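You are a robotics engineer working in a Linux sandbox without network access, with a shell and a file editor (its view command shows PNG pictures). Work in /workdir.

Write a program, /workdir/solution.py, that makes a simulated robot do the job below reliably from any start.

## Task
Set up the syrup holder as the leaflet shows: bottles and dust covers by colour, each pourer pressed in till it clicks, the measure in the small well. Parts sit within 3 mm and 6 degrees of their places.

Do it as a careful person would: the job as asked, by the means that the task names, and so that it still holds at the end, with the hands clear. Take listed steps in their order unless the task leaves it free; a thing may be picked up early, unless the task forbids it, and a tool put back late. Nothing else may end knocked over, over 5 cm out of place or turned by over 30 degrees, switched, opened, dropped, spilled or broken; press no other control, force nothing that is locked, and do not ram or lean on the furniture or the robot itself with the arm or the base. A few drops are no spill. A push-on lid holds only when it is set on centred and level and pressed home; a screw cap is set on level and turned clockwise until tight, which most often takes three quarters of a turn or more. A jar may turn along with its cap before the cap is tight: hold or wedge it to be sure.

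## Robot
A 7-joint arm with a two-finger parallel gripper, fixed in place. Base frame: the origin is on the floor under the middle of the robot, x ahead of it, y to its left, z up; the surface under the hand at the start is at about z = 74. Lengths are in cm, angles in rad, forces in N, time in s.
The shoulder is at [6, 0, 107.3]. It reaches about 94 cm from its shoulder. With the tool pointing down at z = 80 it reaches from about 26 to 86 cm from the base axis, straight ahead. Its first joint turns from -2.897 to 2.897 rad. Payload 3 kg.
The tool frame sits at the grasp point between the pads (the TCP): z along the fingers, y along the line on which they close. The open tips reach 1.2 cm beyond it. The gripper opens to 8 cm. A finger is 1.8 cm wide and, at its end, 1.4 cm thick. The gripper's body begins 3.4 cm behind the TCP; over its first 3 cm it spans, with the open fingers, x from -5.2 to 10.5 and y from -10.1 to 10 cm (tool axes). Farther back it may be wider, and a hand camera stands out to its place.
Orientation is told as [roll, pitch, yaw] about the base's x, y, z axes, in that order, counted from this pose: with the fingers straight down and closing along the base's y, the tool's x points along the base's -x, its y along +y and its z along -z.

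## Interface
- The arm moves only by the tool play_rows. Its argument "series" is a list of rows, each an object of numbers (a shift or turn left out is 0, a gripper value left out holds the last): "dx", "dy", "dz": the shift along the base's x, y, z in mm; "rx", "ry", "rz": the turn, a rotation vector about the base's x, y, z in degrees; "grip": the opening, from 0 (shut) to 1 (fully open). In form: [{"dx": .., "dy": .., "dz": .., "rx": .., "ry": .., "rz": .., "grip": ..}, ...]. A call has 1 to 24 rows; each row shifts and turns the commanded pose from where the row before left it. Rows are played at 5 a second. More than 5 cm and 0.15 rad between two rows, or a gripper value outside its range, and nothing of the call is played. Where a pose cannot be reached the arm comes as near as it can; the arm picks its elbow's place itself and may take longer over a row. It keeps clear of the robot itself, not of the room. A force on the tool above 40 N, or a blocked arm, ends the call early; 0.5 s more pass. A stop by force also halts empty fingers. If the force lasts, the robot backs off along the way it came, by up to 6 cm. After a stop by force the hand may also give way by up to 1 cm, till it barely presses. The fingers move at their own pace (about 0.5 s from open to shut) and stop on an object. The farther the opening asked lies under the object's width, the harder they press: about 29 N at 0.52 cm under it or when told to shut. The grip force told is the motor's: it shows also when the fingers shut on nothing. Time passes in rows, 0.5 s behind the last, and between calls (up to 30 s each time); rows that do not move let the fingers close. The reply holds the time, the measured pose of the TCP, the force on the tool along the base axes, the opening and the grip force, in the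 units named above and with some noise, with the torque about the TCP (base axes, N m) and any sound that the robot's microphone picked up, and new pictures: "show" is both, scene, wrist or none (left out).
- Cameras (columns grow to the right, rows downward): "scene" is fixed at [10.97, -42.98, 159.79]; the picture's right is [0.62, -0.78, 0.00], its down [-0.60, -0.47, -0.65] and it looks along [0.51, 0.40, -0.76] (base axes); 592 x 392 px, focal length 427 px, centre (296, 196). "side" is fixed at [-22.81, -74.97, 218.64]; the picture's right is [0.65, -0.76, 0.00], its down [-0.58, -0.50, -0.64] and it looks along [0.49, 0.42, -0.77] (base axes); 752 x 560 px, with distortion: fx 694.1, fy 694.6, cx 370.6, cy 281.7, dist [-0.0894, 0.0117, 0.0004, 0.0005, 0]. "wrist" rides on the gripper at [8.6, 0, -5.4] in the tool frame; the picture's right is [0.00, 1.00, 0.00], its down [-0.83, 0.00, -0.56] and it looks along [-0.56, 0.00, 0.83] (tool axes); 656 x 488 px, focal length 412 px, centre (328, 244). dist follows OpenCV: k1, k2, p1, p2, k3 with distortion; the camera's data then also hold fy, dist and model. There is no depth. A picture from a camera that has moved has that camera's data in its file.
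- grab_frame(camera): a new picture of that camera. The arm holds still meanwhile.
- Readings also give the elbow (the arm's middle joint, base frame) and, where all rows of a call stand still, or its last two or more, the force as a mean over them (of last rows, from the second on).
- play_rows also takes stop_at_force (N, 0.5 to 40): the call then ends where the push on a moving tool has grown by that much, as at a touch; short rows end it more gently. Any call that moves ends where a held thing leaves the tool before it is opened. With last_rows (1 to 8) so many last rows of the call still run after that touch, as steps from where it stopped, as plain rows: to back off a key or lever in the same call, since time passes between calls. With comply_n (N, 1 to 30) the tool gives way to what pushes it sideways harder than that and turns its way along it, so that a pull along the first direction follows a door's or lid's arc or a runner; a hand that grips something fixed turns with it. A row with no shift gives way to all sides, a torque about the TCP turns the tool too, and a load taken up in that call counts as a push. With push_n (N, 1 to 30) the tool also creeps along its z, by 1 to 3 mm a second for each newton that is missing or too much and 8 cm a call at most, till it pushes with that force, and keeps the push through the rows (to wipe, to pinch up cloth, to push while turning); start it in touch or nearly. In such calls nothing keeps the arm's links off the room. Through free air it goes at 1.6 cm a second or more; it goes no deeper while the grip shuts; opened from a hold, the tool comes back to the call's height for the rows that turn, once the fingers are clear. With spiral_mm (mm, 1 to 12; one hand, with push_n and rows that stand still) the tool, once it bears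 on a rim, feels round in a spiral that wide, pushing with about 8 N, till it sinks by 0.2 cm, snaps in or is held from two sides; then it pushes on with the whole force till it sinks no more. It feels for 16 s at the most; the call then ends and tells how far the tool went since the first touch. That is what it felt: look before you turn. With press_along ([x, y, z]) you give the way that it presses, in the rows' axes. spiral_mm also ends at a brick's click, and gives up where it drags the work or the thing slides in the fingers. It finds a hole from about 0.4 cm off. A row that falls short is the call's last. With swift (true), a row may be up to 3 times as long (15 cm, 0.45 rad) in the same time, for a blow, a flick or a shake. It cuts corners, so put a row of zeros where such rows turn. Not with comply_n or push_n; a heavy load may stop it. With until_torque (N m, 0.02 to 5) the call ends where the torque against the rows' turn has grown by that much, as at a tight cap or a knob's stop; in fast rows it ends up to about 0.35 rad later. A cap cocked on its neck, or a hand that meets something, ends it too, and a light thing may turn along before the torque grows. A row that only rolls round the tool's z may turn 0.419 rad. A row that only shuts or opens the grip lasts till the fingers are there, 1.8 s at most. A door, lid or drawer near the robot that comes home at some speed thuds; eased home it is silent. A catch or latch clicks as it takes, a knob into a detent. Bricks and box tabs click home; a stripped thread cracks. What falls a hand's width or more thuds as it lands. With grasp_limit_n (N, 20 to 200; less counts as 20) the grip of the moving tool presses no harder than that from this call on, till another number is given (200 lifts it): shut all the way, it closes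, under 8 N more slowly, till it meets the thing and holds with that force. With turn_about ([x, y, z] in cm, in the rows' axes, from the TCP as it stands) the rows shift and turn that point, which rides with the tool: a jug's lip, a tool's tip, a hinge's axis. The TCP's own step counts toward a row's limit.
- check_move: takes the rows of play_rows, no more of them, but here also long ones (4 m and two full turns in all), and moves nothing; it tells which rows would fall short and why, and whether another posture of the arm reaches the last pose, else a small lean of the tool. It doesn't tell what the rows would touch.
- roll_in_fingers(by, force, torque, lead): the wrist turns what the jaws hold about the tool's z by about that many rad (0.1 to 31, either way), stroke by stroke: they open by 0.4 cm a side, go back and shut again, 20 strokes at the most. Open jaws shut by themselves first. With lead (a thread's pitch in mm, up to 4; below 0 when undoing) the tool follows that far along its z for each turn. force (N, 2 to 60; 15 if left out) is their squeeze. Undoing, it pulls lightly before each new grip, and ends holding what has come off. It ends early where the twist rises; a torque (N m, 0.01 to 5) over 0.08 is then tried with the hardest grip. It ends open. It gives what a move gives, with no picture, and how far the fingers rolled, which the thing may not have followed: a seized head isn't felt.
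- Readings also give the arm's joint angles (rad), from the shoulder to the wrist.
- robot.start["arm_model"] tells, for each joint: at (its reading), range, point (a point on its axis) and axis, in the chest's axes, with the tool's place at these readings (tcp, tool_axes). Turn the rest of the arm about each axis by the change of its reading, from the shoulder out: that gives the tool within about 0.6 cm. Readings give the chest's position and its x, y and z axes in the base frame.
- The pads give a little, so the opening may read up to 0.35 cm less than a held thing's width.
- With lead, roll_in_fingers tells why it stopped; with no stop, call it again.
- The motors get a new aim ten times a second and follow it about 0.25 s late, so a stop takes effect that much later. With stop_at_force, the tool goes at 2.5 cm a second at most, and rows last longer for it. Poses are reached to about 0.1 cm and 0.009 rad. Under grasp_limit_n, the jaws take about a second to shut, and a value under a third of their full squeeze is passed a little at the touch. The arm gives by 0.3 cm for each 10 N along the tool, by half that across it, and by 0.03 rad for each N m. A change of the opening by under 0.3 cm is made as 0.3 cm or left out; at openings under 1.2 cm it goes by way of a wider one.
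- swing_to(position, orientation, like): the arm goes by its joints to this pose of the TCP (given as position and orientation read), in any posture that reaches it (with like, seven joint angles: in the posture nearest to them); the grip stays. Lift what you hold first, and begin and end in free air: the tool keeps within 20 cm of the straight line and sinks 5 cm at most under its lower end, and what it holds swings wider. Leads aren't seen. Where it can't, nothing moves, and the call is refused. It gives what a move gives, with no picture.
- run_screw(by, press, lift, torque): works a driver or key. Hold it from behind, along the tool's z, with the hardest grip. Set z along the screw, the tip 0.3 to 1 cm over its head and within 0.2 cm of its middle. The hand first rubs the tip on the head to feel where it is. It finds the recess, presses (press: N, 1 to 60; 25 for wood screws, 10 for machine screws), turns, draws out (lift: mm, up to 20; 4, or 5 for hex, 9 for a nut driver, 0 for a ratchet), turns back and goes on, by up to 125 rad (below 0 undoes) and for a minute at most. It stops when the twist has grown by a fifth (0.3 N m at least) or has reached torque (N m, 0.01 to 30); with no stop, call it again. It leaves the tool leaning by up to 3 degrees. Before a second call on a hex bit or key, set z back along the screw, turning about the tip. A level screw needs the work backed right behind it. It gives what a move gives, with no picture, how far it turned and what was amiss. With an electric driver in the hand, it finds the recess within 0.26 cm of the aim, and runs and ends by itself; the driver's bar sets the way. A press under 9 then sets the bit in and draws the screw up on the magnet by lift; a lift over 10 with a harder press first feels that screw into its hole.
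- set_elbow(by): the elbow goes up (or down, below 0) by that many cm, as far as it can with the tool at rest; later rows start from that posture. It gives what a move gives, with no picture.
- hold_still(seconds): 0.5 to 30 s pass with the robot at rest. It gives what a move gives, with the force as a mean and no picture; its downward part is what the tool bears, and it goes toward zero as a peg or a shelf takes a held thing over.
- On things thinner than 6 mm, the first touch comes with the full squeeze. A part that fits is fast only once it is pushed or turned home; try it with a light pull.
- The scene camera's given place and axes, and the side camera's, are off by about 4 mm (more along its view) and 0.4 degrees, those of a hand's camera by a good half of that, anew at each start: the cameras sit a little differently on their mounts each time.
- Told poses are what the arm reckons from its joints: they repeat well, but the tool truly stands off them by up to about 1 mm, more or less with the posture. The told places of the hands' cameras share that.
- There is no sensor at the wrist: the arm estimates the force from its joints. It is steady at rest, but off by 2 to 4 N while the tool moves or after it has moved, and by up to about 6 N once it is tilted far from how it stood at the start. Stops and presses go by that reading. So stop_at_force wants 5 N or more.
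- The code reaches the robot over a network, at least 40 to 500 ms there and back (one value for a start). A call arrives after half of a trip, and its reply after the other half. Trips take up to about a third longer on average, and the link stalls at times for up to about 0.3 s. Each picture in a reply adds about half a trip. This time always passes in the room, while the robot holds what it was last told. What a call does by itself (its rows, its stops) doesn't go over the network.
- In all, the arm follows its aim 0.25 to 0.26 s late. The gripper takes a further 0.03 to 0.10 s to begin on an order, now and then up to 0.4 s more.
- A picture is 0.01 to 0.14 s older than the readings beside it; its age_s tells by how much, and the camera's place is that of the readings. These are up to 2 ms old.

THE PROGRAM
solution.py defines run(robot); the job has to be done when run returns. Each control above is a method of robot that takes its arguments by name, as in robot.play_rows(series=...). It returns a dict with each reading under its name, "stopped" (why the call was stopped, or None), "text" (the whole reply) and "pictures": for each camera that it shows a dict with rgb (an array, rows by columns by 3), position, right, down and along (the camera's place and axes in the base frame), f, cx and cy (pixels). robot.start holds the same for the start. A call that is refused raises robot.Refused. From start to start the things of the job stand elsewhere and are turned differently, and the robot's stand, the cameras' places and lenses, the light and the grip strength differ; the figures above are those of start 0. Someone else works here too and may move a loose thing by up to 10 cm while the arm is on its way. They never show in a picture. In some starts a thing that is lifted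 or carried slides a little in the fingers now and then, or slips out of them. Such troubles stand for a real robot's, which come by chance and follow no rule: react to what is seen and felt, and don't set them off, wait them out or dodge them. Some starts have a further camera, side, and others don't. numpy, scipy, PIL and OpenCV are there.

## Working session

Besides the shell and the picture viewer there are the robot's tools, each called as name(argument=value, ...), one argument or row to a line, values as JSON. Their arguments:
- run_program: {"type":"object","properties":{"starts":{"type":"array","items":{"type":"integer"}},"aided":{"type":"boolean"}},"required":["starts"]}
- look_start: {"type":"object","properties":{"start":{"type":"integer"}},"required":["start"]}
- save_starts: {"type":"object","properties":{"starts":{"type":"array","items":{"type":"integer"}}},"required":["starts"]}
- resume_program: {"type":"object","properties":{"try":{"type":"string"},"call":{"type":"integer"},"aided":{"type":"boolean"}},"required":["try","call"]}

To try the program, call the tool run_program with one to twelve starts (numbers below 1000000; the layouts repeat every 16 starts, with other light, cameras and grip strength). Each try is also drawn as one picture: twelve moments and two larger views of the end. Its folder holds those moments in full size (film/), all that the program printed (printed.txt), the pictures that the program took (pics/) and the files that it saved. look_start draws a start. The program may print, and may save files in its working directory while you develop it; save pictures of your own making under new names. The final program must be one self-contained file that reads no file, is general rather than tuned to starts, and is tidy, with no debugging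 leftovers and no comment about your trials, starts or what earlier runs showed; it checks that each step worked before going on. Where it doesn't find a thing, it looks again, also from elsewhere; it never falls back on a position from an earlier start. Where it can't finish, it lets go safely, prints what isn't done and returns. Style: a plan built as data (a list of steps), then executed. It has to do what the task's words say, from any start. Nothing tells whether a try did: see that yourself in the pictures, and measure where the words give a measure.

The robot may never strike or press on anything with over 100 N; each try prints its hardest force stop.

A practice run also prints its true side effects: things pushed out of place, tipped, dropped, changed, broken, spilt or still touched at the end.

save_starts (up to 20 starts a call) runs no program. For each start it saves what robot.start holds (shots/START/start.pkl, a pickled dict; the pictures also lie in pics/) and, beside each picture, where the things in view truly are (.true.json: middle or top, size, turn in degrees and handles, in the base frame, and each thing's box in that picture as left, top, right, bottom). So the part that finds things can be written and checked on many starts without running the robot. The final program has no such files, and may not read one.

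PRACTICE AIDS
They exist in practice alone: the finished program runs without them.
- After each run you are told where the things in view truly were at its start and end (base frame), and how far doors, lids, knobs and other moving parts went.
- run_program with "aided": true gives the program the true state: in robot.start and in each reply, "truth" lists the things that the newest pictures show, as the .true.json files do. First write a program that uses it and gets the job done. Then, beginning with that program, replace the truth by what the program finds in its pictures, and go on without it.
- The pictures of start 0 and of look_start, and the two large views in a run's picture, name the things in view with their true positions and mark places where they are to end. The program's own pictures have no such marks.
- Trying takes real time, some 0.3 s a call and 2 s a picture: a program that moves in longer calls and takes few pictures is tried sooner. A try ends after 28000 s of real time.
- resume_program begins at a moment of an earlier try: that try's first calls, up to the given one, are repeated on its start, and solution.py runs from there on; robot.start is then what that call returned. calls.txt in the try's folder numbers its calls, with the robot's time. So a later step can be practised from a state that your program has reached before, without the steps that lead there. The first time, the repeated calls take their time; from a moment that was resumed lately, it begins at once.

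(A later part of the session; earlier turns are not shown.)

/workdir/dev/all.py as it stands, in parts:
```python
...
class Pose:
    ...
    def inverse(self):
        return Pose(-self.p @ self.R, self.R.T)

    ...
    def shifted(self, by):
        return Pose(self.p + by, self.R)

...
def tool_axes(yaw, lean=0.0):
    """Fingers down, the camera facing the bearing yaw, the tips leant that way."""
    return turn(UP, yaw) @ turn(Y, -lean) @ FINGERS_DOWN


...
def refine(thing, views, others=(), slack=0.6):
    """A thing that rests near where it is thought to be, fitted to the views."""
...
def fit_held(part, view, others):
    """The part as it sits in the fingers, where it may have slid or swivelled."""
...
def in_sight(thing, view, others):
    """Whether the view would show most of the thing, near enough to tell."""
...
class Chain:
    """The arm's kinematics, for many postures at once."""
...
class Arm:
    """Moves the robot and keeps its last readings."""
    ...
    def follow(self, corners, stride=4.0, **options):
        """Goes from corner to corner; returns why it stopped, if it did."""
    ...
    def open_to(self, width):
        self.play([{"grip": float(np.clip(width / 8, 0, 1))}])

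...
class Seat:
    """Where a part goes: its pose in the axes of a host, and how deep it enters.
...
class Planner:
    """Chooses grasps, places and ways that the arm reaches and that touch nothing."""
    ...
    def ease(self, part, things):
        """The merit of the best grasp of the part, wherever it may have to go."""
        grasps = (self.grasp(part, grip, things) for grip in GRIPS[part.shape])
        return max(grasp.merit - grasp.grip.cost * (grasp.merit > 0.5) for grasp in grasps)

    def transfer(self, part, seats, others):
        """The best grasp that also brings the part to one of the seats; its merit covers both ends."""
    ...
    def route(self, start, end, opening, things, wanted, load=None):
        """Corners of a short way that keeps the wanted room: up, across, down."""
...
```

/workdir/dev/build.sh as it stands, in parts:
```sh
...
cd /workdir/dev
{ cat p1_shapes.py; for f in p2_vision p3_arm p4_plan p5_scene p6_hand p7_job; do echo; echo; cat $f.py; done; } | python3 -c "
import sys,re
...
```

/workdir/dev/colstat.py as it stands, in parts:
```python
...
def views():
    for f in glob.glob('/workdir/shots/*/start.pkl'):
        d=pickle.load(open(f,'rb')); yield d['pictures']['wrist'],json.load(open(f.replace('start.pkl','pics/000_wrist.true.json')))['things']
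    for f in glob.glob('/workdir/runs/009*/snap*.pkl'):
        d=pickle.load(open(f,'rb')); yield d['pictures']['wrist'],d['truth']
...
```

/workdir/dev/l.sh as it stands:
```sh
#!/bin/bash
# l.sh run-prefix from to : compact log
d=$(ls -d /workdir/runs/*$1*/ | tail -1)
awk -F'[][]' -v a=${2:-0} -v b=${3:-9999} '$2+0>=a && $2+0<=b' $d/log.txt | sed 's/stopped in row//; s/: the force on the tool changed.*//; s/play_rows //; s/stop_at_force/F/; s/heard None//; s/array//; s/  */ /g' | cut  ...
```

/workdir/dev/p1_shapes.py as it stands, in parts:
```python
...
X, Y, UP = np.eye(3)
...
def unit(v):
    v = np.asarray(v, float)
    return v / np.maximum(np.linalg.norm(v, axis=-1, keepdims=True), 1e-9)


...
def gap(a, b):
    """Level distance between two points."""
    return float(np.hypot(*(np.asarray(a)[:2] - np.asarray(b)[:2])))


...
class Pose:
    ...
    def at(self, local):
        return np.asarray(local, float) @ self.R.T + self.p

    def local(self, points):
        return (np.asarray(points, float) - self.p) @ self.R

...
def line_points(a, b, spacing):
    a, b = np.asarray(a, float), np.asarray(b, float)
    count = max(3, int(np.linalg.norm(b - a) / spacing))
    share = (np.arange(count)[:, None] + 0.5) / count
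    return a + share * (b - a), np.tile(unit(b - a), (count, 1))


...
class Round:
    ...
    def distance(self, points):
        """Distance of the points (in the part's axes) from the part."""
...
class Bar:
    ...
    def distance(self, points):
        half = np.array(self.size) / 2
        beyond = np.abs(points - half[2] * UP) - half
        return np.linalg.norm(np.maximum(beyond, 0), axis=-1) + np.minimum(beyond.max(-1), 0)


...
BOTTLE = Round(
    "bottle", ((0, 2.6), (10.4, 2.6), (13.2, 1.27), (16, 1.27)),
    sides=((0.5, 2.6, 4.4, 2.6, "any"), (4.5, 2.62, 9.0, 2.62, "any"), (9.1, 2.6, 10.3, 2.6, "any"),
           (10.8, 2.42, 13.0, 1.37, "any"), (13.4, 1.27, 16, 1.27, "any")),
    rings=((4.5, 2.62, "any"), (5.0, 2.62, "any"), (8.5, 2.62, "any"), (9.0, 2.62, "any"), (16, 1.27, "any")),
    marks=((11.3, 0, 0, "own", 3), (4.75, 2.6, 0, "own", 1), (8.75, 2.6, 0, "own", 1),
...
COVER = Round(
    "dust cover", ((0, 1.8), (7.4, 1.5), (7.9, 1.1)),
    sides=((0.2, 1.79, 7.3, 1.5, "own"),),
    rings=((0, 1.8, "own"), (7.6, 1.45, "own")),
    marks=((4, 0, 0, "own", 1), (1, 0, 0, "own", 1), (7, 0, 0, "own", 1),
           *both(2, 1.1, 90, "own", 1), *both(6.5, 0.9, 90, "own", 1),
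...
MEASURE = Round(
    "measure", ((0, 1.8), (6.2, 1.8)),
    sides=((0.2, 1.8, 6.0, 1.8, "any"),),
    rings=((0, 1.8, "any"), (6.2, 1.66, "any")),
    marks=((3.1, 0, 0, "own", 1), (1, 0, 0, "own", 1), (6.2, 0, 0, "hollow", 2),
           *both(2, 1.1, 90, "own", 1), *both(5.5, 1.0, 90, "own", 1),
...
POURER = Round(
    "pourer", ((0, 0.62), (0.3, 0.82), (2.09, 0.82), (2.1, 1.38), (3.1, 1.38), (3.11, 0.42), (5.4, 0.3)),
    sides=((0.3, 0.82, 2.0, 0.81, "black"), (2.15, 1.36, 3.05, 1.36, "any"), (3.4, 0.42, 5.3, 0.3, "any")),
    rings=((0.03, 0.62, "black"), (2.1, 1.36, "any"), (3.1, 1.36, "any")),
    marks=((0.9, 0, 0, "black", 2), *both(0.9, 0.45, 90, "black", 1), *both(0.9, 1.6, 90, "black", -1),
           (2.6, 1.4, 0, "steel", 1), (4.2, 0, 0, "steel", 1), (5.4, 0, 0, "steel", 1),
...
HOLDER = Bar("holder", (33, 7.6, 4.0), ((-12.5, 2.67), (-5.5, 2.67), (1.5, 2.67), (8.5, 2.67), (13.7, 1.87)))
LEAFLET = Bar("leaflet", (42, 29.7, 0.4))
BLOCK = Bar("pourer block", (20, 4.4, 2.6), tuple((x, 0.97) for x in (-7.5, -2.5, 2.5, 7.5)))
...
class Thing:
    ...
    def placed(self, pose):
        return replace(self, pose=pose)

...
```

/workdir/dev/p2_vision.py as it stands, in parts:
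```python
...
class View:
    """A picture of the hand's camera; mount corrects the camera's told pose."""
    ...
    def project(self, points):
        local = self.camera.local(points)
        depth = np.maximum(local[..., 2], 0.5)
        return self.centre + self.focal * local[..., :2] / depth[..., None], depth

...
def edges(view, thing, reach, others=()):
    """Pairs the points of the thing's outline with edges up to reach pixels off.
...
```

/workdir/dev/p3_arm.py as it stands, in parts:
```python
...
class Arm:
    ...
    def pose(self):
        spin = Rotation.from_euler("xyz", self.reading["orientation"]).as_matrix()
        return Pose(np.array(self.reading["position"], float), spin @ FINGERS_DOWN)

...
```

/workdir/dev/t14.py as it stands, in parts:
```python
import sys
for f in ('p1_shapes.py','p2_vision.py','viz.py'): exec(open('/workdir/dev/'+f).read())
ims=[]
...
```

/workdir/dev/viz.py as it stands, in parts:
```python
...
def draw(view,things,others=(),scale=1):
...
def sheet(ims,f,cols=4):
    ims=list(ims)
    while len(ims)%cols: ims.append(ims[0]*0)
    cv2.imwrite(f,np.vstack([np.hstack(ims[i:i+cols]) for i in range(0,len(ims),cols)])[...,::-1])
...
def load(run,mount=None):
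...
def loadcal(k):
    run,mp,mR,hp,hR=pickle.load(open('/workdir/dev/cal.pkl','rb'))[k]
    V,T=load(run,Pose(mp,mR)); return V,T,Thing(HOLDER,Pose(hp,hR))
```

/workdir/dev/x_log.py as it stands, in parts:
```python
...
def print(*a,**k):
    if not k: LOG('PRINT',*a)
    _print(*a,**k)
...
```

```bash
cd /workdir; cat >> dev/viz.py <<'E'
SH={s.name:s for s in (BOTTLE,COVER,MEASURE,POURER,HOLDER,BLOCK,LEAFLET)}
_RC={}
def rv(run,n):
    """view, things, record of the picture taken as call n"""
    d=sorted(glob.glob(f'/workdir/runs/*{run}*'))[-1]
    if d not in _RC: _RC[d]={r['n']:r for r in pickle.load(open(d+'/views.pkl','rb'))}
    r=_RC[d][n]; f=f'{d}/pics/{n+1:03d}_wrist'
    import os
    if not os.path.exists(f+'.json'): f=f'{d}/pics/{n:03d}_wrist'
    pic=json.load(open(f+'.json')); pic['rgb']=cv2.imread(f+'.png')[...,::-1]
    v=View(pic,Pose(*r['tool']),r['opening'],Pose(*r['mount']),r['wood'])
    return v,[Thing(SH[a],Pose(p,R),c) for a,c,p,R in r['things'] if a in SH],r
def held_of(v,T): return min([t for t in T if isinstance(t.shape,Round)],key=lambda t:abs(t.distance(v.tool.p)+0.5)+0.01*np.linalg.norm(t.middle-v.tool.p))
E
ls runs/013_start240/pics | sed -n '7,20p'; python3 - <<'E'
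import pickle
print([r['n'] for r in pickle.load(open('/workdir/runs/013_start240/views.pkl','rb'))][:30])
E
ls runs/013_start240/pics | wc -l; head -12 runs/013_start240/calls.txt
```

```text
003_wrist.json
003_wrist.png
006_wrist.json
006_wrist.png
008_wrist.json
008_wrist.png
010_wrist.json
010_wrist.png
013_wrist.json
013_wrist.png
015_wrist.json
015_wrist.png
018_wrist.json
018_wrist.png
[11, 13, 15, 17, 19, 21, 23, 25, 27, 29, 31, 33, 37, 42, 44, 51, 53, 55, 57, 59, 61, 65, 70, 73, 75, 79, 82, 86, 88, 91]
408
1 1.8 s play_rows
2 4.2 s swing_to
3 4.3 s grab_frame
4 6.1 s swing_to
5 6.2 s grab_frame
6 8.4 s swing_to
7 8.4 s grab_frame
8 10.6 s swing_to
9 10.6 s grab_frame
10 17.8 s play_rows
11 17.9 s grab_frame
12 21.0 s play_rows
```

```bash
cd /workdir; python3 - <<'E'
s=open('dev/viz.py').read()
s=s.replace('''    r=_RC[d][n]; f=f'{d}/pics/{n+1:03d}_wrist'
    import os
    if not os.path.exists(f+'.json'): f=f'{d}/pics/{n:03d}_wrist'
''','''    r=_RC[d][n]; F=sorted(glob.glob(d+'/pics/*_wrist.json'),key=lambda s:int(s.rsplit('/',1)[1].split('_')[0])); f=F[len(F)-len(_RC[d])+list(_RC[d]).index(n)][:-5]
''')
open('dev/viz.py','w').write(s)
E
cat > dev/s1.py <<'E'
import sys
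for f in ('p1_shapes.py','p2_vision.py','viz.py'): exec(open('/workdir/dev/'+f).read())
ims=[]
for n in sys.argv[2:]:
    v,T,r=rv(sys.argv[1],int(n)); im=draw(v,[t for t in T if gap(t.middle,v.tool.p)<14 and t.shape is not LEAFLET],T); cv2.putText(im,n,(5,20),0,0.7,(255,255,0),2); ims.append(im)
sheet(ims,'v/a.png',2 if len(ims)<5 else 3)
E
python3 dev/s1.py 013_start240 358 200 394 436
```

```text
(no output)
```

View /workdir/v/a.png

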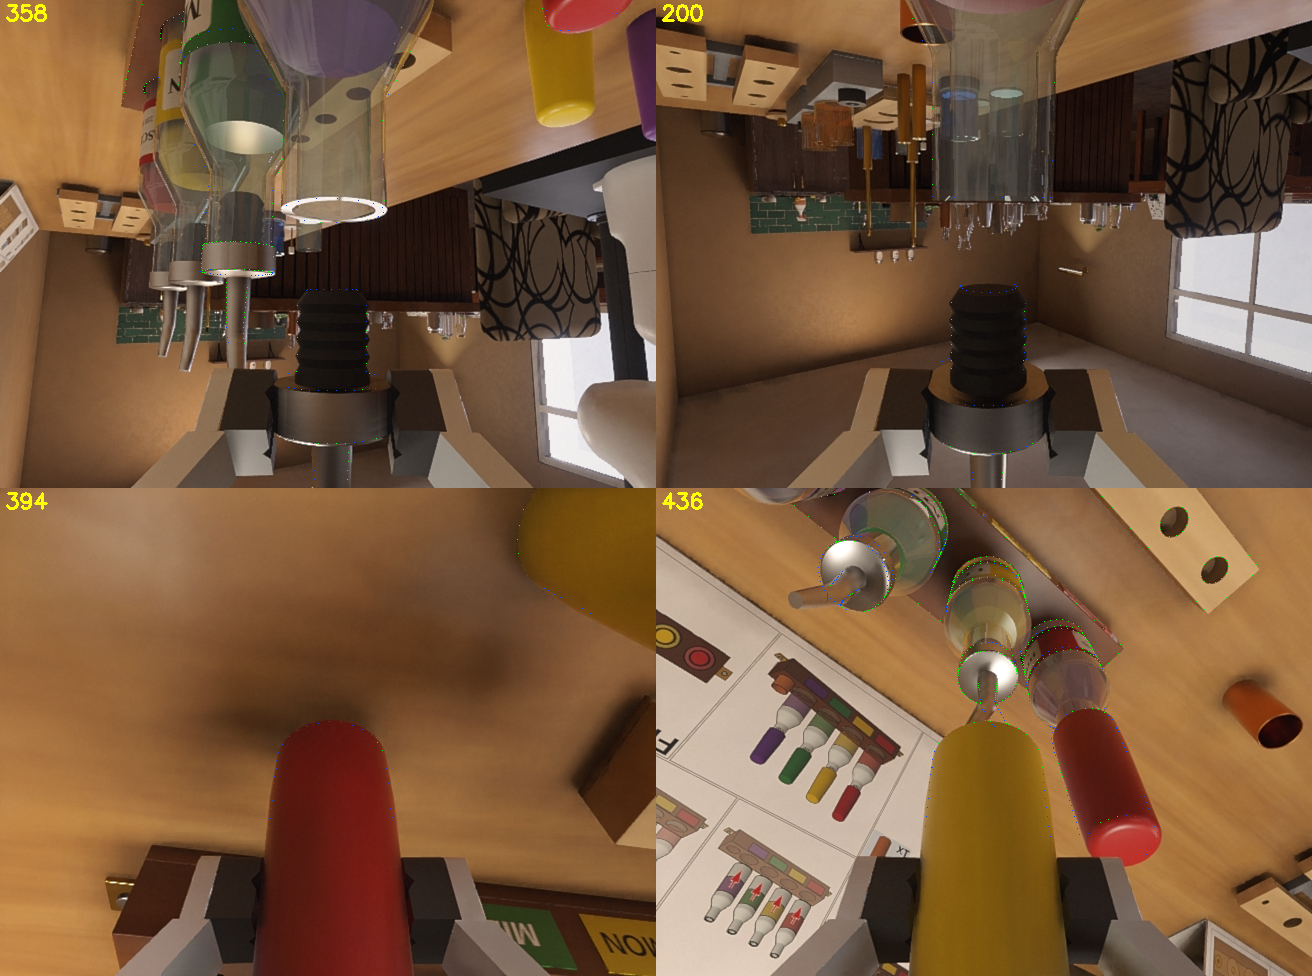

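```bash
cd /workdir; cat > dev/s2.py <<'E'
import sys
for f in ('p1_shapes.py','p2_vision.py','viz.py'): exec(open('/workdir/dev/'+f).read())
for n in (394,433,474,500):
    v,T,r=rv('013_start240',n); t=held_of(v,T)
    tr=[x for x in r['truth'] if x['name'].startswith(t.colour+' dust')][0]
    g=t.placed(Pose(np.array(tr['centre'])-3.95*UP,np.eye(3)))
    print(n,'truth in tool',v.tool.local(g.pose.p),'prior',v.tool.local(t.pose.p),tr['size'])
    g=t
    P,m,o,c=edges(v,g,8); L=g.pose.local(P); rad=unit(L*(1,1,0))@g.pose.R.T
    dr=o/np.sum(m*rad,1); side=(L[:,2]>0.1)&(L[:,2]<7.4)
    y=(rad@v.tool.R)[:,1]
    for s in (1,-1):
        k=side&(y*s>0)&(c>0.3); print('  ',' '.join(f'{h:.1f}:{d:+.2f}' for h,d in zip(L[k,2],dr[k])))
    k=(L[:,2]<0.1)&(c>0.3); print('   rim px',(o*np.sign(np.sum(m*rad,1)))[k].round(1), 'px/cm z',np.abs(m[k,2]).max().round())
E
python3 dev/s2.py
```

```text
394 truth in tool [ 0.1  -0.01  5.24] prior [0.  0.  5.2] [3.6, 3.6, 7.9]
   0.4:+0.04 0.7:+0.06 1.1:+0.07 1.4:+0.09 2.5:+0.10 2.9:+0.10
   
   rim px [1.8 1.  1.3 1.5 2.  1.6 1.5 1.8 0.1] px/cm z 18.0
433 truth in tool [ 0.11 -0.07  5.2 ] prior [ 0.  -0.   5.2] [3.6, 3.6, 7.9]
   0.4:-0.00 0.7:+0.02 1.1:+0.00 1.4:-0.02 1.8:-0.03 2.2:+0.03 2.5:+0.08 2.9:+0.08
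   0.4:-0.14
   rim px [ 0.2 -0.7 -0.2  0.1  0.6  1.2  1.9  1.6  2.   1.7  1.6  1.6 -3.9] px/cm z 18.0
474 truth in tool [ 0.06 -0.04  5.24] prior [0.  0.  5.2] [3.6, 3.6, 7.9]
   0.4:+0.04 0.7:+0.06 1.1:+0.07 1.4:+0.09 1.8:+0.10 2.5:+0.10 2.9:+0.10
   1.8:-0.16 2.9:-0.16
   rim px [ 2.7  0.6  1.3  1.9  2.5  2.5  2.5  2.6  2.3  2.1  1.8  1.2  0.6 -5.9] px/cm z 18.0
500 truth in tool [0.06 0.03 5.11] prior [0.  0.  5.2] [3.6, 3.6, 7.9]
   0.4:+0.06 0.7:+0.07 1.1:+0.08 1.4:+0.10 1.8:+0.11 2.2:+0.12 2.5:+0.12 2.9:+0.12
   
   rim px [ 2.7  1.3  1.   0.3  0.   0.1  0.  -0.5 -1.  -1.1 -1.8 -1.9 -2.2] px/cm z 18.0
```

```bash
cd /workdir; dev/l.sh 013_start243 100 700 | grep -v -E "lined up|pressed|seated off|elbow|look_round|searched" | sed -n '12,75p'
```

```text
[135] held pourer [66.24 32.75 93.11] tilt 1.0 m 0.54 err [ 0.09 -0.08 0.01] tilt 3 shift [-0.37 0.01 0.19] turn 1.1
[138] ~ {'F': 15} [66.57, 32.3, 91.92] [2.7, 0.2, 4.2] w 2.68 13
[139] ~ {'F': 20} [66.57, 32.39, 91.79] [1.4, -0.3, 3.4] w 2.68 heard snap 12
[140] held pourer [66.49 32.5 88.78] tilt 2.0 m 0.67 err [ 0. -0.01 0.08] tilt 1 shift [-0.05 -0. -0.04] turn 1.9
[143] released pourer [66.42 32.5 88.75] tilt 0.0 m 0.65 err [0.02 0.1 0.05] tilt 0
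[143] == choose pourer in the yellow bottle | pourer [49.18 39.15 75.47] tilt 91.3 m 0.65 err [-0.03 -0.09 0.09] tilt 92 merit 1.55 seat (([39.51, 34.88, 75.47]), 0.0) t 
[148] PRINT pourer in the yellow bottle: the pourer can't be reached; looking again
[156] == choose pourer in the green bottle | pourer [49.19 39.17 75.46] tilt 90.7 m 0.66 err [-0.04 -0.09 0.11] tilt 92 merit 1.55 seat (([39.55, 31.04, 75.46]), 0.0) t 5
[160] PRINT pourer in the green bottle: the pourer can't be reached; looking again
[168] == choose pourer in the purple bottle | pourer [49.19 39.14 75.49] tilt 91.8 m 0.67 err [-0.02 -0.1 0.07] tilt 92 merit 1.51 seat (([39.54, 31.06, 75.49]), 0.0) t 5
[172] PRINT pourer in the purple bottle: the pourer can't be reached; looking again
[180] == choose pourer in the yellow bottle | pourer [49.2 39.15 75.47] tilt 91.5 m 0.65 err [-0.02 -0.09 0.07] tilt 92 merit 1.52 seat (([41.47, 30.29, 75.47]), 0.0) t 6
[184] PRINT pourer in the yellow bottle: the pourer can't be reached; looking again
[192] == choose pourer in the green bottle | pourer [49.18 39.13 75.51] tilt 91.7 m 0.66 err [-0.02 -0.11 0.1 ] tilt 92 merit 1.55 seat (([39.54, 31.06, 75.51]), 0.0) t 6
[196] PRINT pourer in the green bottle: the pourer can't be reached; looking again
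[204] == choose pourer in the purple bottle | pourer [49.19 39.14 75.49] tilt 91.9 m 0.66 err [-0.03 -0.11 0.07] tilt 92 merit 1.49 seat (([39.55, 31.05, 75.49]), 0.0) t 
[208] grip 13 merit 1.26 open 3.0
[214] picked pourer [49.19 39.13 75.54] tilt 93.3 m 0.66 err [ 0.03 -0.06 0.02] tilt 92 w 0.92 q [ 0.2 0.72 0.57 2.02 -0.78 0.63 0.55]
[216] held pourer [49.09 38.9 77.35] tilt 94.2 m 0.43 err [-0.18 -0.11 0.27] tilt 97 shift [ 0.22 -0.07 -0.2 ] turn 0.6
[218] held pourer [49.13 38.92 78.77] tilt 94.4 m 0.62 err [-0.15 -0.1 0.28] tilt 97 shift [-0.06 -0.01 0.05] turn 0.3
[219] ~ {'F': 7} [47.34, 41.09, 77.63] [0.4, -1.3, 2.3] w 0.92 10
[221] PRINT pourer in the purple bottle: the pourer can't be set in as it is held; looking again
[231] == choose pourer in the yellow bottle | pourer [53.22 43.2 75.49] tilt 91.2 m 0.65 err [-0.01 -0.11 0.11] tilt 92 merit 1.56 seat (([38.76, 32.61, 75.49]), 0.0) t 8
[235] grip 14 merit 1.22 open 3.0
[243] picked pourer [53.19 43.2 75.58] tilt 92.9 m 0.65 err [ 0.03 -0.03 0.09] tilt 92 w 0.9 q [ 0.46 0.75 0.34 1.83 -0.48 0.64 -2.93]
[245] held pourer [52.62 42.5 77.24] tilt 93.0 m 0.27 err [0.16 0.38 0.34] tilt 96 shift [-0.86 0.01 -0.21] turn 0.1
[248] held pourer [38.75 32.7 77.6 ] tilt 91.2 m 0.58 err [ 0.11 -0.37 0.22] tilt 93 shift [-0.08 0.02 0.01] turn 0.2
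[251] ~ {'F': 7} [41.69, 31.29, 76.89] [0.8, 2.4, 1.4] w 0.88 10
[252] held pourer [38.8 32.67 75.6 ] tilt 91.6 m 0.54 err [ 0.16 -0.4 0.19] tilt 94 shift [-0.07 0.01 0.02] turn 0.1
[255] released pourer [38.67 32.69 75.5 ] tilt 91.7 m 0.65 err [-0. -0.1 0.08] tilt 92
[255] == choose pourer in the yellow bottle | pourer [38.67 32.69 75.5 ] tilt 91.7 m 0.65 err [-0. -0.1 0.08] tilt 92 merit 1.51 seat (([66.42, 25.51, 88.74]), 2.1) t 905
[260] grip 1 merit 1.62 open 4.76
[267] picked pourer [38.59 32.64 75.65] tilt 95.6 m 0.65 err [-0.11 -0.08 -0.02] tilt 92 w 2.68 q [0.34 0.81 0.32 1.81 0.09 1.29 0.4 ]
[269] held pourer [38.67 32.62 77.09] tilt 92.6 m 0.61 err [-0.02 0.02 0.12] tilt 92 shift [-0.11 -0.04 -0.06] turn 3.0
[272] held pourer [66.43 25.49 92.8 ] tilt 0.7 m 0.61 err [ 0.15 -0.05 0. ] tilt 1 shift [-0.02 -0.01 -0.03] turn 0.7
[275] ~ {'F': 15} [66.52, 25.32, 91.83] [1.0, -0.4, 2.8] w 2.68 14
[276] ~ {'F': 20} [66.56, 25.36, 91.73] [1.4, 0.4, 4.6] w 2.68 heard snap 12
[277] held pourer [66.53 25.43 88.77] tilt 0.7 m 0.78 err [ 0.09 -0.03 0.07] tilt 0 shift [-0. -0.01 -0.02] turn 0.7
[280] released pourer [66.37 25.48 88.75] tilt 0.0 m 0.65 err [0.07 0.08 0.05] tilt 0
[280] == choose pourer in the green bottle | pourer [56.59 31.48 74.54] tilt 0.0 m 0.65 err [-0.01 -0.02 0.04] tilt 0 merit -5.0 seat None t 1010 clock 816.1
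[280] PRINT pourer in the green bottle: the pourer can't be reached; looking again
[289] == choose pourer in the purple bottle | pourer [58.09 36.22 74.54] tilt 0.0 m 0.64 err [-0.01 -0.08 0.04] tilt 0 merit -5.0 seat None t 1086 clock 863.0
[289] PRINT pourer in the purple bottle: the pourer can't be reached; looking again
[297] == choose pourer in the green bottle | pourer [56.58 31.48 74.54] tilt 0.0 m 0.68 err [-0.02 -0.02 0.04] tilt 0 merit -5.0 seat None t 1155 clock 907.0
[297] PRINT pourer in the green bottle: the pourer can't be reached; looking again
[305] == choose pourer in the purple bottle | pourer [58.08 36.23 74.54] tilt 0.0 m 0.69 err [-0.02 -0.07 0.04] tilt 0 merit -5.0 seat None t 1222 clock 950.9
[305] PRINT pourer in the purple bottle: the pourer can't be reached; looking again
[313] == choose pourer in the green bottle | pourer [56.59 31.46 74.54] tilt 0.0 m 0.68 err [-0.01 -0.04 0.04] tilt 0 merit -5.0 seat None t 1280 clock 994.8
[313] PRINT pourer in the green bottle: the pourer can't be reached; looking again
[321] == choose pourer in the purple bottle | pourer [58.08 36.23 74.54] tilt 0.0 m 0.66 err [-0.02 -0.07 0.04] tilt 0 merit -5.0 seat None t 1349 clock 1038.6
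[321] PRINT pourer in the purple bottle: the pourer can't be reached; looking again
[329] == choose pourer in the green bottle | pourer [56.58 31.46 74.54] tilt 0.0 m 0.68 err [-0.02 -0.04 0.04] tilt 0 merit -5.0 seat None t 1415 clock 1082.5
[329] PRINT pourer in the green bottle: the pourer can't be reached; looking again
[337] == choose pourer in the purple bottle | pourer [58.08 36.23 74.54] tilt 0.0 m 0.68 err [-0.02 -0.07 0.04] tilt 0 merit -5.0 seat None t 1484 clock 1126.3
[337] PRINT pourer in the purple bottle: the pourer can't be reached; looking again
[346] == choose red dust cover | red dust cover [55.32 0.01 74.04] tilt 0.0 m 0.65 err [0.02 0.01 0.09] tilt 0 merit 1.99 seat (([66.42, 32.5 , 89.84]), 6.5) t 1514 clock
[350] grip 0 merit 2.0 open 5.2
[356] picked red dust cover [55.37 0.03 74.04] tilt 0.0 m 0.65 err [0.07 0.03 0.09] tilt 0 w 3.22 q [-0.39 0.43 0.33 2.38 -0.36 0.38 -0.27]
[358] held red dust cover [55.42 0.02 75.67] tilt 4.7 m 0.45 err [-0.27 -0.13 0.11] tilt 0 shift [-0.04 -0.05 -0.12] turn 4.8
[361] held red dust cover [66.37 32.49 98.39] tilt 0.1 m 0.61 err [-0.23 -0.11 0.24] tilt 5 shift [ 0.05 -0.01 -0.1 ] turn 0.1
[365] ~ {'F': 7} [66.86, 32.66, 95.09] [-0.6, -0.7, 2.0] w 3.22 10
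[366] held red dust cover [66.48 32.42 90.21] tilt 0.3 m 0.52 err [-0.24 -0.19 0.26] tilt 5 shift [ 0.03 0.01 -0.08] turn 0.3
[369] PRINT red dust cover: the red dust cover did not stay as it was put; looking again
[379] == choose yellow dust cover | yellow dust cover [60.78 18.01 74.04] tilt 0.0 m 0.61 err [0.08 0.01 0.09] tilt 0 merit 1.4 seat (([66.42, 25.51, 89.84]), 6.5) t 1597
```

```bash
cd /workdir; cat > dev/s3.py <<'E'
import sys
for f in ('p1_shapes.py','p2_vision.py','viz.py'): exec(open('/workdir/dev/'+f).read())
ims=[]
for k,i in ((0,5),(3,7),(9,12)):
    V,T,H=loadcal(k); v=V[i]
    s=4; im=cv2.resize((np.clip(v.rgb,0,1)**0.6*255).astype('u1'),None,fx=s,fy=s,interpolation=cv2.INTER_CUBIC)
    for side in (1,-1):
        for p in [(x,side*y,z) for x in (0.9,) for y,z in ((4,1.2),(5.4,1.2),(4,0),(4,-1),(5.4,0))]+[(-0.9,side*4,1.2)]:
            u=v.project(v.tool.at(p))[0]*s; cv2.circle(im,tuple(u.astype(int)),3,(0,255,0),-1)
    ims.append(np.hstack([im[340*s:,50*s:200*s],im[340*s:,456*s:606*s]]))
cv2.imwrite('v/a.png',cv2.resize(np.vstack(ims),None,fx=0.7,fy=0.7,interpolation=cv2.INTER_AREA)[...,::-1])
E
python3 dev/s3.py
```

```text
(no output)
```

View /workdir/v/a.png

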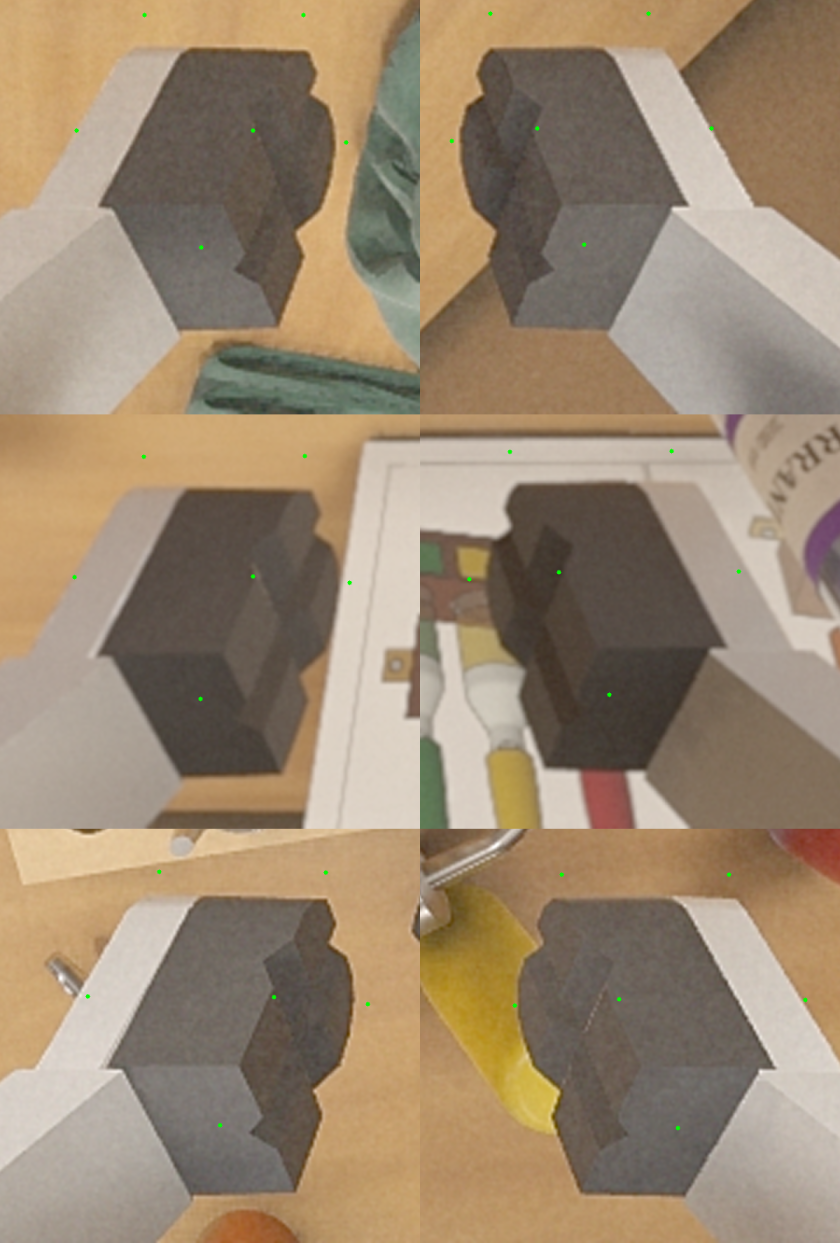

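```bash
cd /workdir; cat > dev/s4.py <<'E'
import sys,copy
for f in ('p1_shapes.py','p2_vision.py','viz.py'): exec(open('/workdir/dev/'+f).read())
class Lines:
    name='x'; height=0; span=1
    def __init__(s,L): s.L=L
    def hides(s,p,e): return np.zeros(len(p),bool)
    def outline(s,eye): return [(*line_points(a,b,0.1),'any') for a,b in s.L]
M={'A':(((0.88,0.88,-0.6),(0.88,0.88,0.6)),1),'B':(((-0.7,0.88,-0.8),(0.7,0.88,-0.8)),1),'C':(((-0.88,0.2,-0.8),(-0.88,0.75,-0.8)),2),'D':(((0.88,0.2,0.87),(0.88,0.8,0.87)),2),'E':(((0.88,1.4,-0.6),(0.88,1.4,0.6)),1),'F':(((0.88,0.2,-0.8),(0.88,0.75,-0.8)),2)}
R=[]
for k in range(16):
    V,T,H=loadcal(k); row=[]
    for name,((a,b),ax) in M.items():
        for side in (1,-1):
            vals=[];cs=[]
            for v in V[::2]:
                v.clear[:]=1; f=lambda p:(np.array(p)+3.995*Y)*(1,side,1)
                P,m,o,c=edges(v,Thing(Lines([(f(a),f(b))]),v.tool),9)
                d=o/(m@v.tool.R[:,ax])*(side if ax==1 else 1); vals+=list(d[c>0.5]); cs.append(c.mean())
            row.append(np.median(vals))
    R.append(row); print(k,np.array(row))
R=np.array(R); print(R.mean(0).round(3),'\n',R.std(0).round(3))
E
python3 dev/s4.py
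```

```text
0 [ 0.03  0.07 -0.21 -0.18  0.15  0.12 -0.03 -0.03  0.02  0.06  0.12  0.13]
1 [ 0.08  0.08 -0.25   nan  0.13  0.15  0.1   0.1   0.06  0.08  0.05 -0.  ]
2 [ 0.05  0.15 -0.24 -0.2   0.18  0.05  0.11  0.1   0.03  0.14  0.09  0.02]
3 [ 0.11  0.03 -0.16 -0.2   0.17  0.14  0.01 -0.02  0.11  0.03  0.16  0.14]
4 [ 0.05  0.09   nan -0.25  0.17 -0.09  0.1   0.1   0.03  0.08  0.08  0.02]
5 [ 0.06  0.08 -0.19 -0.19  0.13  0.13 -0.   -0.01  0.04  0.06  0.14  0.11]
6 [ 0.09 -0.04 -0.17   nan  0.17  0.13 -0.   -0.01  0.08 -0.05  0.17  0.1 ]
7 [ 0.1   0.08 -0.25 -0.21  0.11  0.18  0.08  0.09  0.08  0.08 -0.01  0.02]
8 [ 0.07  0.04 -0.22 -0.24  0.19  0.19  0.04  0.04  0.07  0.04  0.12  0.06]
9 [ 0.08  0.05 -0.25 -0.22  0.11  0.12  0.1   0.08  0.05  0.03  0.    0.02]
10 [ 0.04  0.12 -0.23 -0.22  0.18  0.14  0.08  0.07  0.03  0.1   0.06  0.06]
11 [ 0.1   0.08 -0.21 -0.22  0.18  0.18  0.06  0.06  0.09  0.09  0.03  0.05]
12 [ 0.04  0.12 -0.22 -0.19  0.19  0.12  0.04  0.06  0.01  0.12  0.12  0.05]
13 [ 0.07  0.09 -0.22 -0.25  0.01  0.2   0.11  0.09  0.05  0.08  0.02  0.02]
14 [ 0.    0.12   nan -0.25  0.15  0.15  0.08  0.1  -0.02  0.11  0.08 -0.02]
15 [ 0.11  0.1  -0.16 -0.16  0.16  0.16  0.   -0.01  0.09  0.1   0.11 -0.  ]
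[0.07 0.08  nan  nan 0.15 0.13 0.05 0.05 0.05 0.07 0.08 0.05] 
 [0.03 0.04  nan  nan 0.04 0.07 0.04 0.05 0.03 0.04 0.05 0.05]
numpy/_core/fromnumeric.py:3860: RuntimeWarning: Mean of empty slice.
  return _methods._mean(a, axis=axis, dtype=dtype,
numpy/_core/_methods.py:144: RuntimeWarning: invalid value encountered in scalar divide
  ret = ret.dtype.type(ret / rcount)
```

```bash
cd /workdir; cat > dev/s5.py <<'E'
import sys,cProfile,pstats
exec(open('dev/all.py').read()); exec(open('dev/viz.py').read())
ch=Chain(pickle.load(open('shots/0/start.pkl','rb'))); PL=Planner(ch,74.03)
def tm(name,f):
    t=time.time(); r=f(); print(name,round(time.time()-t,2)); return r
v,T,r=tm('view',lambda:rv('013_start240',128)); t=held_of(v,T); O=[o for o in T if o is not t]
pr=cProfile.Profile(); pr.enable()
tm('fit_held',lambda:fit_held(t,v,O))
V=[rv('013_start240',n)[0] for n in sorted(_RC[list(_RC)[0]]) if 115<n<=120]
tm('refine all',lambda:[refine(x,V,[o for o in T if o is not x],0.4) for x in T[2:]])
tm('insight',lambda:[in_sight(x,v,T) for x in T[2:]])
pr.disable(); pstats.Stats(pr).sort_stats('tottime').print_stats(8)
pr=cProfile.Profile(); pr.enable()
seat=Seat(T[0],Pose(np.array([1.5,0,0.8])),3.2)
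tr=tm('transfer',lambda:PL.transfer(t,[seat],O))
tm('route',lambda:PL.route(v.tool,Pose(seat.pose.p+20*UP,v.tool.R),2.5,O,2.5,t.placed(v.tool.inverse()@t.pose)))
tm('route2',lambda:Planner(ch,91).route(v.tool,Pose(np.array([45,20,105.]),tool_axes(50,-10)),8,O,3))
p=[x for x in T if x.shape is POURER][0]
tm('ease',lambda:PL.ease(p,T))
pr.disable(); pstats.Stats(pr).sort_stats('tottime').print_stats(8)
E
python3 dev/s5.py | cut -c1-150 | grep -v '^$'; python3 -c "import numpy,scipy;print(numpy.__version__,scipy.__version__)"; env | grep -i thread
```

```text
view 0.06
fit_held 0.78
refine all 0.66
insight 0.02
         862528 function calls (862024 primitive calls) in 1.510 seconds
   Ordered by: internal time
   List reduced from 279 to 8 due to restriction <8>
   ncalls  tottime  percall  cumtime  percall filename:lineno(function)
      730    0.131    0.000    0.189    0.000 <string>:168(hides)
      568    0.111    0.000    1.293    0.002 <string>:395(edges)
    23538    0.067    0.000    0.067    0.000 {method 'reduce' of 'numpy.ufunc' objects}
     1672    0.048    0.000    0.389    0.000 <string>:116(cone_sides)
     3390    0.046    0.000    0.148    0.000 <string>:109(line_points)
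transfer 0.19
route 1.4
route2 0.07
ease 1.44
         1207139 function calls (1206802 primitive calls) in 3.087 seconds
   Ordered by: internal time
   List reduced from 236 to 8 due to restriction <8>
   ncalls  tottime  percall  cumtime  percall filename:lineno(function)
     2964    0.546    0.000    0.605    0.000 <string>:757(forward)
    37177    0.414    0.000    0.414    0.000 {method 'reduce' of 'numpy.ufunc' objects}
      114    0.198    0.002    2.743    0.024 <string>:986(room)
      114    0.185    0.002    1.767    0.015 <string>:773(solve)
     4027    0.174    0.000    0.709    0.000 <string>:30(rotvec)
     1431    0.115    0.000    0.305    0.000 <string>:186(distance)
2.3.5 1.16.1
```

```bash
cd /workdir; sed -n '115,139p' runs/013_start240/calls.txt | tr '\n' ';'; echo; python3 - <<'E'
import pickle,json,glob
for k in (3,4,8,9,15):
    T=[t for g in glob.glob(f'/workdir/shots/{k}/pics/*scene*.true.json') for t in (lambda j: j if isinstance(j,list) else j.get('things',j))(json.load(open(g)))]
    print(k,[(t['name'][:8],t['centre'],t['yaw']) for t in T if 'block' in t['name'] or ('pourer' in t['name'] and t['tilt']<10)])
W=pickle.load(open('/workdir/dev/worlds.pkl','rb'))
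import numpy as np
for k in W: print(k,[round(np.degrees(np.arctan2(R[1,0],R[0,0]))) for n,c,p,R in W[k] if n in('holder','pourer block') or n=='pourer' and R[2,2]>0.9],end=' | ')
E
```

```text
115 281.5 s grab_frame;116 285.5 s play_rows;117 286.7 s play_rows;118 286.7 s grab_frame;119 290.5 s play_rows;120 290.6 s grab_frame;121 292.1 s play_rows;122 295.4 s play_rows;123 295.5 s grab_frame;124 299.6 s play_rows;125 301.4 s play_rows;126 302.3 s play_rows;127 303.7 s play_rows;128 303.8 s grab_frame;129 311.9 s play_rows;130 313.9 s play_rows;131 313.9 s grab_frame;132 316.1 s play_rows;133 320.3 s play_rows;134 323.0 s play_rows;135 323.0 s grab_frame;136 324.8 s play_rows;137 327.4 s play_rows;138 327.5 s grab_frame;139 331.2 s play_rows;
3 [('steel po', [58.1, 36.3, 78.3], -107.0), ('steel po', [56.6, 31.5, 78.3], -107.0), ('pourer b', [57.3, 33.9, 75.3], -107.0)]
4 []
8 [('steel po', [57.6, 16.2, 78.3], -90.0), ('pourer b', [57.6, 13.7, 75.3], -90.0)]
9 [('steel po', [58.9, 6.4, 78.3], -90.0)]
15 [('steel po', [47.3, -29.6, 78.3], -135.0)]
0 [-90, 90] | 1 [-90, 90, 84] | 2 [-45, 135] | 3 [-90, 73, -117, -105] | 4 [-90, 90] | 5 [-90, 90, -84] | 6 [-45, 135] | 7 [-45, 135] | 8 [-90, 90, -80] | 9 [-90, 90, -81] | 10 [-135, 45, -137] | 11 [-45, 135] | 12 [-90, 86, -94] | 13 [-90, 90] | 14 [-90, 90] | 15 [-135, 45, -140] | 
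```

```bash
cd /workdir; cat dev/all.py > solution.py; cat >> solution.py <<'E'

def run(robot):
    arm=Arm(robot)
    def tr(tag):
        r=robot.grab_frame(camera='wrist')
        print(tag,arm.pose.p.round(2),arm.opening,arm.reading['wrist_force'],[(t['centre'],t['yaw'],t['tilt']) for t in r['truth'] if t['name']=='steel pourer' and t['centre'][2]>77])
    arm.follow([arm.pose.shifted((112-arm.pose.p[2])*UP)])
    for xy,h,yaw in (((58.1,36.3),4.5,-17),((56.6,31.5),4.7,-17)):
        t=Pose(np.array([*xy,74.5+h]),tool_axes(yaw))
        arm.follow([t.shifted(20*UP)]); arm.open_to(3)
        arm.follow([t.shifted(5*UP)]); print(arm.follow([t],0.4,stop_at_force=8)); tr('at')
        arm.open_to(0); tr('shut')
        arm.follow([t.shifted(4*UP)],1); tr('up')
        arm.follow([Pose(t.p+18*UP,t.R)],2)
        arm.follow([Pose(np.array([45,0,125.]),tool_axes(0,70))],3); robot.grab_frame(camera='scene')
        arm.follow([Pose(t.p+18*UP,t.R)],3); tr('back')
        print(arm.follow([t.shifted(3*UP),t.shifted(-0.3*UP)],0.4,stop_at_force=7)); tr('down'); arm.open_to(3); arm.follow([t.shifted(20*UP)])
E
(timeout 200 top -b -d 10 -n 15 | grep -A4 'PID USER' > v/top.txt &) 
```

```text
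(no output)
```

run_program(
  starts=[243],
  aided=true,
)

```text
start 243: the program ran to its end; ended at 86 s after 40 calls; force stops 0; side effects: none; picture: runs/014_start243/film.png
truly, at the start (base frame, cm): red syrup bottle middle [77.7, -8.4, 82.0], turned 53.0 degrees; red dust cover middle [55.3, 0.0, 77.9], turned 51.0 degrees; yellow syrup bottle middle [69.1, 50.9, 82.0], turned -111.0 degrees; yellow dust cover middle [60.7, 18.0, 77.9], turned -67.0 degrees; green syrup bottle middle [56.8, -7.7, 82.0], turned 140.0 degrees; green dust cover middle [53.8, -17.2, 77.9], turned -19.0 degrees; purple syrup bottle middle [72.9, 39.6, 82.0], turned 157.0 degrees; purple dust cover middle [53.0, 11.4, 77.9], turned 10.0 degrees; copper thimble measure middle [50.2, 50.6, 77.1], turned -27.0 degrees; steel pourer middle [46.5, 41.9, 75.3], turned 134.0 degrees; steel pourer middle [58.1, 36.3, 78.3], turned -107.0 degrees; steel pourer middle [56.6, 31.5, 78.3], turned -107.0 degrees; steel pourer middle [44.8, 31.7, 75.3], turned 4.0 degrees; pourer block middle [57.3, 33.9, 75.3], turned -107.0 degrees; brass spacer middle [47.7, 76.0, 78.6], turned -90.0 degrees
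truly, at the end (base frame, cm): red syrup bottle middle [77.7, -8.4, 82.0], turned 53.0 degrees; red dust cover middle [55.3, 0.0, 77.9], turned 51.0 degrees; yellow syrup bottle middle [69.1, 50.9, 82.0], turned -111.0 degrees; yellow dust cover middle [60.7, 18.0, 77.9], turned -67.0 degrees; green syrup bottle middle [56.8, -7.7, 82.0], turned 140.0 degrees; green dust cover middle [53.8, -17.2, 77.9], turned -19.0 degrees; purple syrup bottle middle [72.9, 39.6, 82.0], turned 157.0 degrees; purple dust cover middle [53.0, 11.4, 77.9], turned 10.0 degrees; copper thimble measure middle [50.2, 50.6, 77.1], turned -27.0 degrees; steel pourer middle [46.5, 41.9, 75.3], turned 134.0 degrees; steel pourer middle [58.1, 36.1, 78.3], turned -108.0 degrees; steel pourer middle [56.7, 31.4, 78.3], turned -107.0 degrees; steel pourer middle [44.8, 31.7, 75.3], turned 4.0 degrees; pourer block middle [57.3, 33.8, 75.3], turned -107.0 degrees; leaflet middle [88.4, 28.0, 87.3], turned -89.0 degrees
None
at [58.06 36.3  79.1 ] 2.96 [1.2, 0.1, 0.8] [([58.1, 36.3, 78.3], -107.0, 0), ([56.6, 31.5, 78.3], -107.0, 0)]
shut [58.08 36.29 79.13] 0.74 [1.4, 0.2, 1.4] [([58.1, 36.3, 78.3], -107.0, 2), ([56.6, 31.5, 78.3], -107.0, 0)]
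up [58.08 36.28 82.92] 0.74 [0.2, 0.5, -0.5] [([58.1, 36.3, 82.1], -107.0, 1), ([56.6, 31.5, 78.3], -107.0, 0)]
back [58.15 36.16 96.98] 0.74 [0.3, -0.4, -0.1] [([58.1, 36.2, 96.2], -107.0, 2), ([56.6, 31.5, 78.3], -107.0, 0)]
stopped in row 3: the force on the tool changed by as much as was asked; the commanded pose now lies on the row's line, as far along as the tool got
down [58.13 36.21 79.13] 0.74 [0.3, 0.0, 2.1] [([58.1, 36.2, 78.3], -108.0, 2), ([56.6, 31.4, 78.3], -107.0, 0)]
None
at [56.6  31.52 79.18] 3.04 [-0.3, -0.5, -0.4] [([58.1, 36.2, 78.3], -108.0, 1), ([56.6, 31.4, 78.3], -107.0, 0)]
shut [56.6  31.53 79.2 ] 0.74 [-0.2, -0.3, -0.4] [([58.1, 36.2, 78.3], -108.0, 0), ([56.6, 31.5, 78.3], -107.0, 1)]
up [56.62 31.49 83.12] 0.72 [-0.3, 0.7, 0.0] [([58.1, 36.2, 78.3], -108.0, 0), ([56.6, 31.5, 81.5], -107.0, 3)]
back [56.6  31.53 97.21] 0.72 [1.4, 0.0, 0.1] [([58.1, 36.2, 78.3], -108.0, 0), ([56.6, 31.5, 95.6], -107.0, 3)]
stopped in row 24: the force on the tool changed by as much as was asked; the commanded pose now lies on the row's line, as far along as the tool got
down [56.69 31.45 80.  ] 0.72 [0.8, 1.2, 0.9] [([58.1, 36.1, 78.3], -108.0, 0), ([56.7, 31.4, 78.4], -107.0, 3)]
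```

```bash
cd /workdir; grep -v -E 'PID|^--' v/top.txt | sort -k9 -n -r | head -4 | cut -c1-120; cat > dev/s6.py <<'E'
import sys
for f in ('p1_shapes.py','p2_vision.py','viz.py'): exec(open('/workdir/dev/'+f).read())
ims=[]
for n in (535,539,586,245+0,70,203):
    v,T,r=rv('013_start240' if n!=245 else '013_start243',n); im=draw(v,[t for t in T if gap(t.middle,v.tool.p)<14 and t.shape is not LEAFLET],T); cv2.putText(im,str(n),(5,20),0,0.7,(255,255,0),2); ims.append(cv2.resize(im,None,fx=0.75,fy=0.75,interpolation=cv2.INTER_AREA))
sheet(ims,'v/a.png',3)
E
python3 dev/s6.py
```

```text
 3608 agent     20   0  403192  89768  45248 S   5.0   2.2   0:00.51 python3.13
    1 root      10 -10   66196  13912   9968 S   4.9   0.3   0:26.17 process_a+
  441 root      20   0   32356  16028   5552 S   0.9   0.4   0:39.59 python3.13
  441 root      20   0   32356  16028   5552 S   0.8   0.4   0:39.44 python3.13
```

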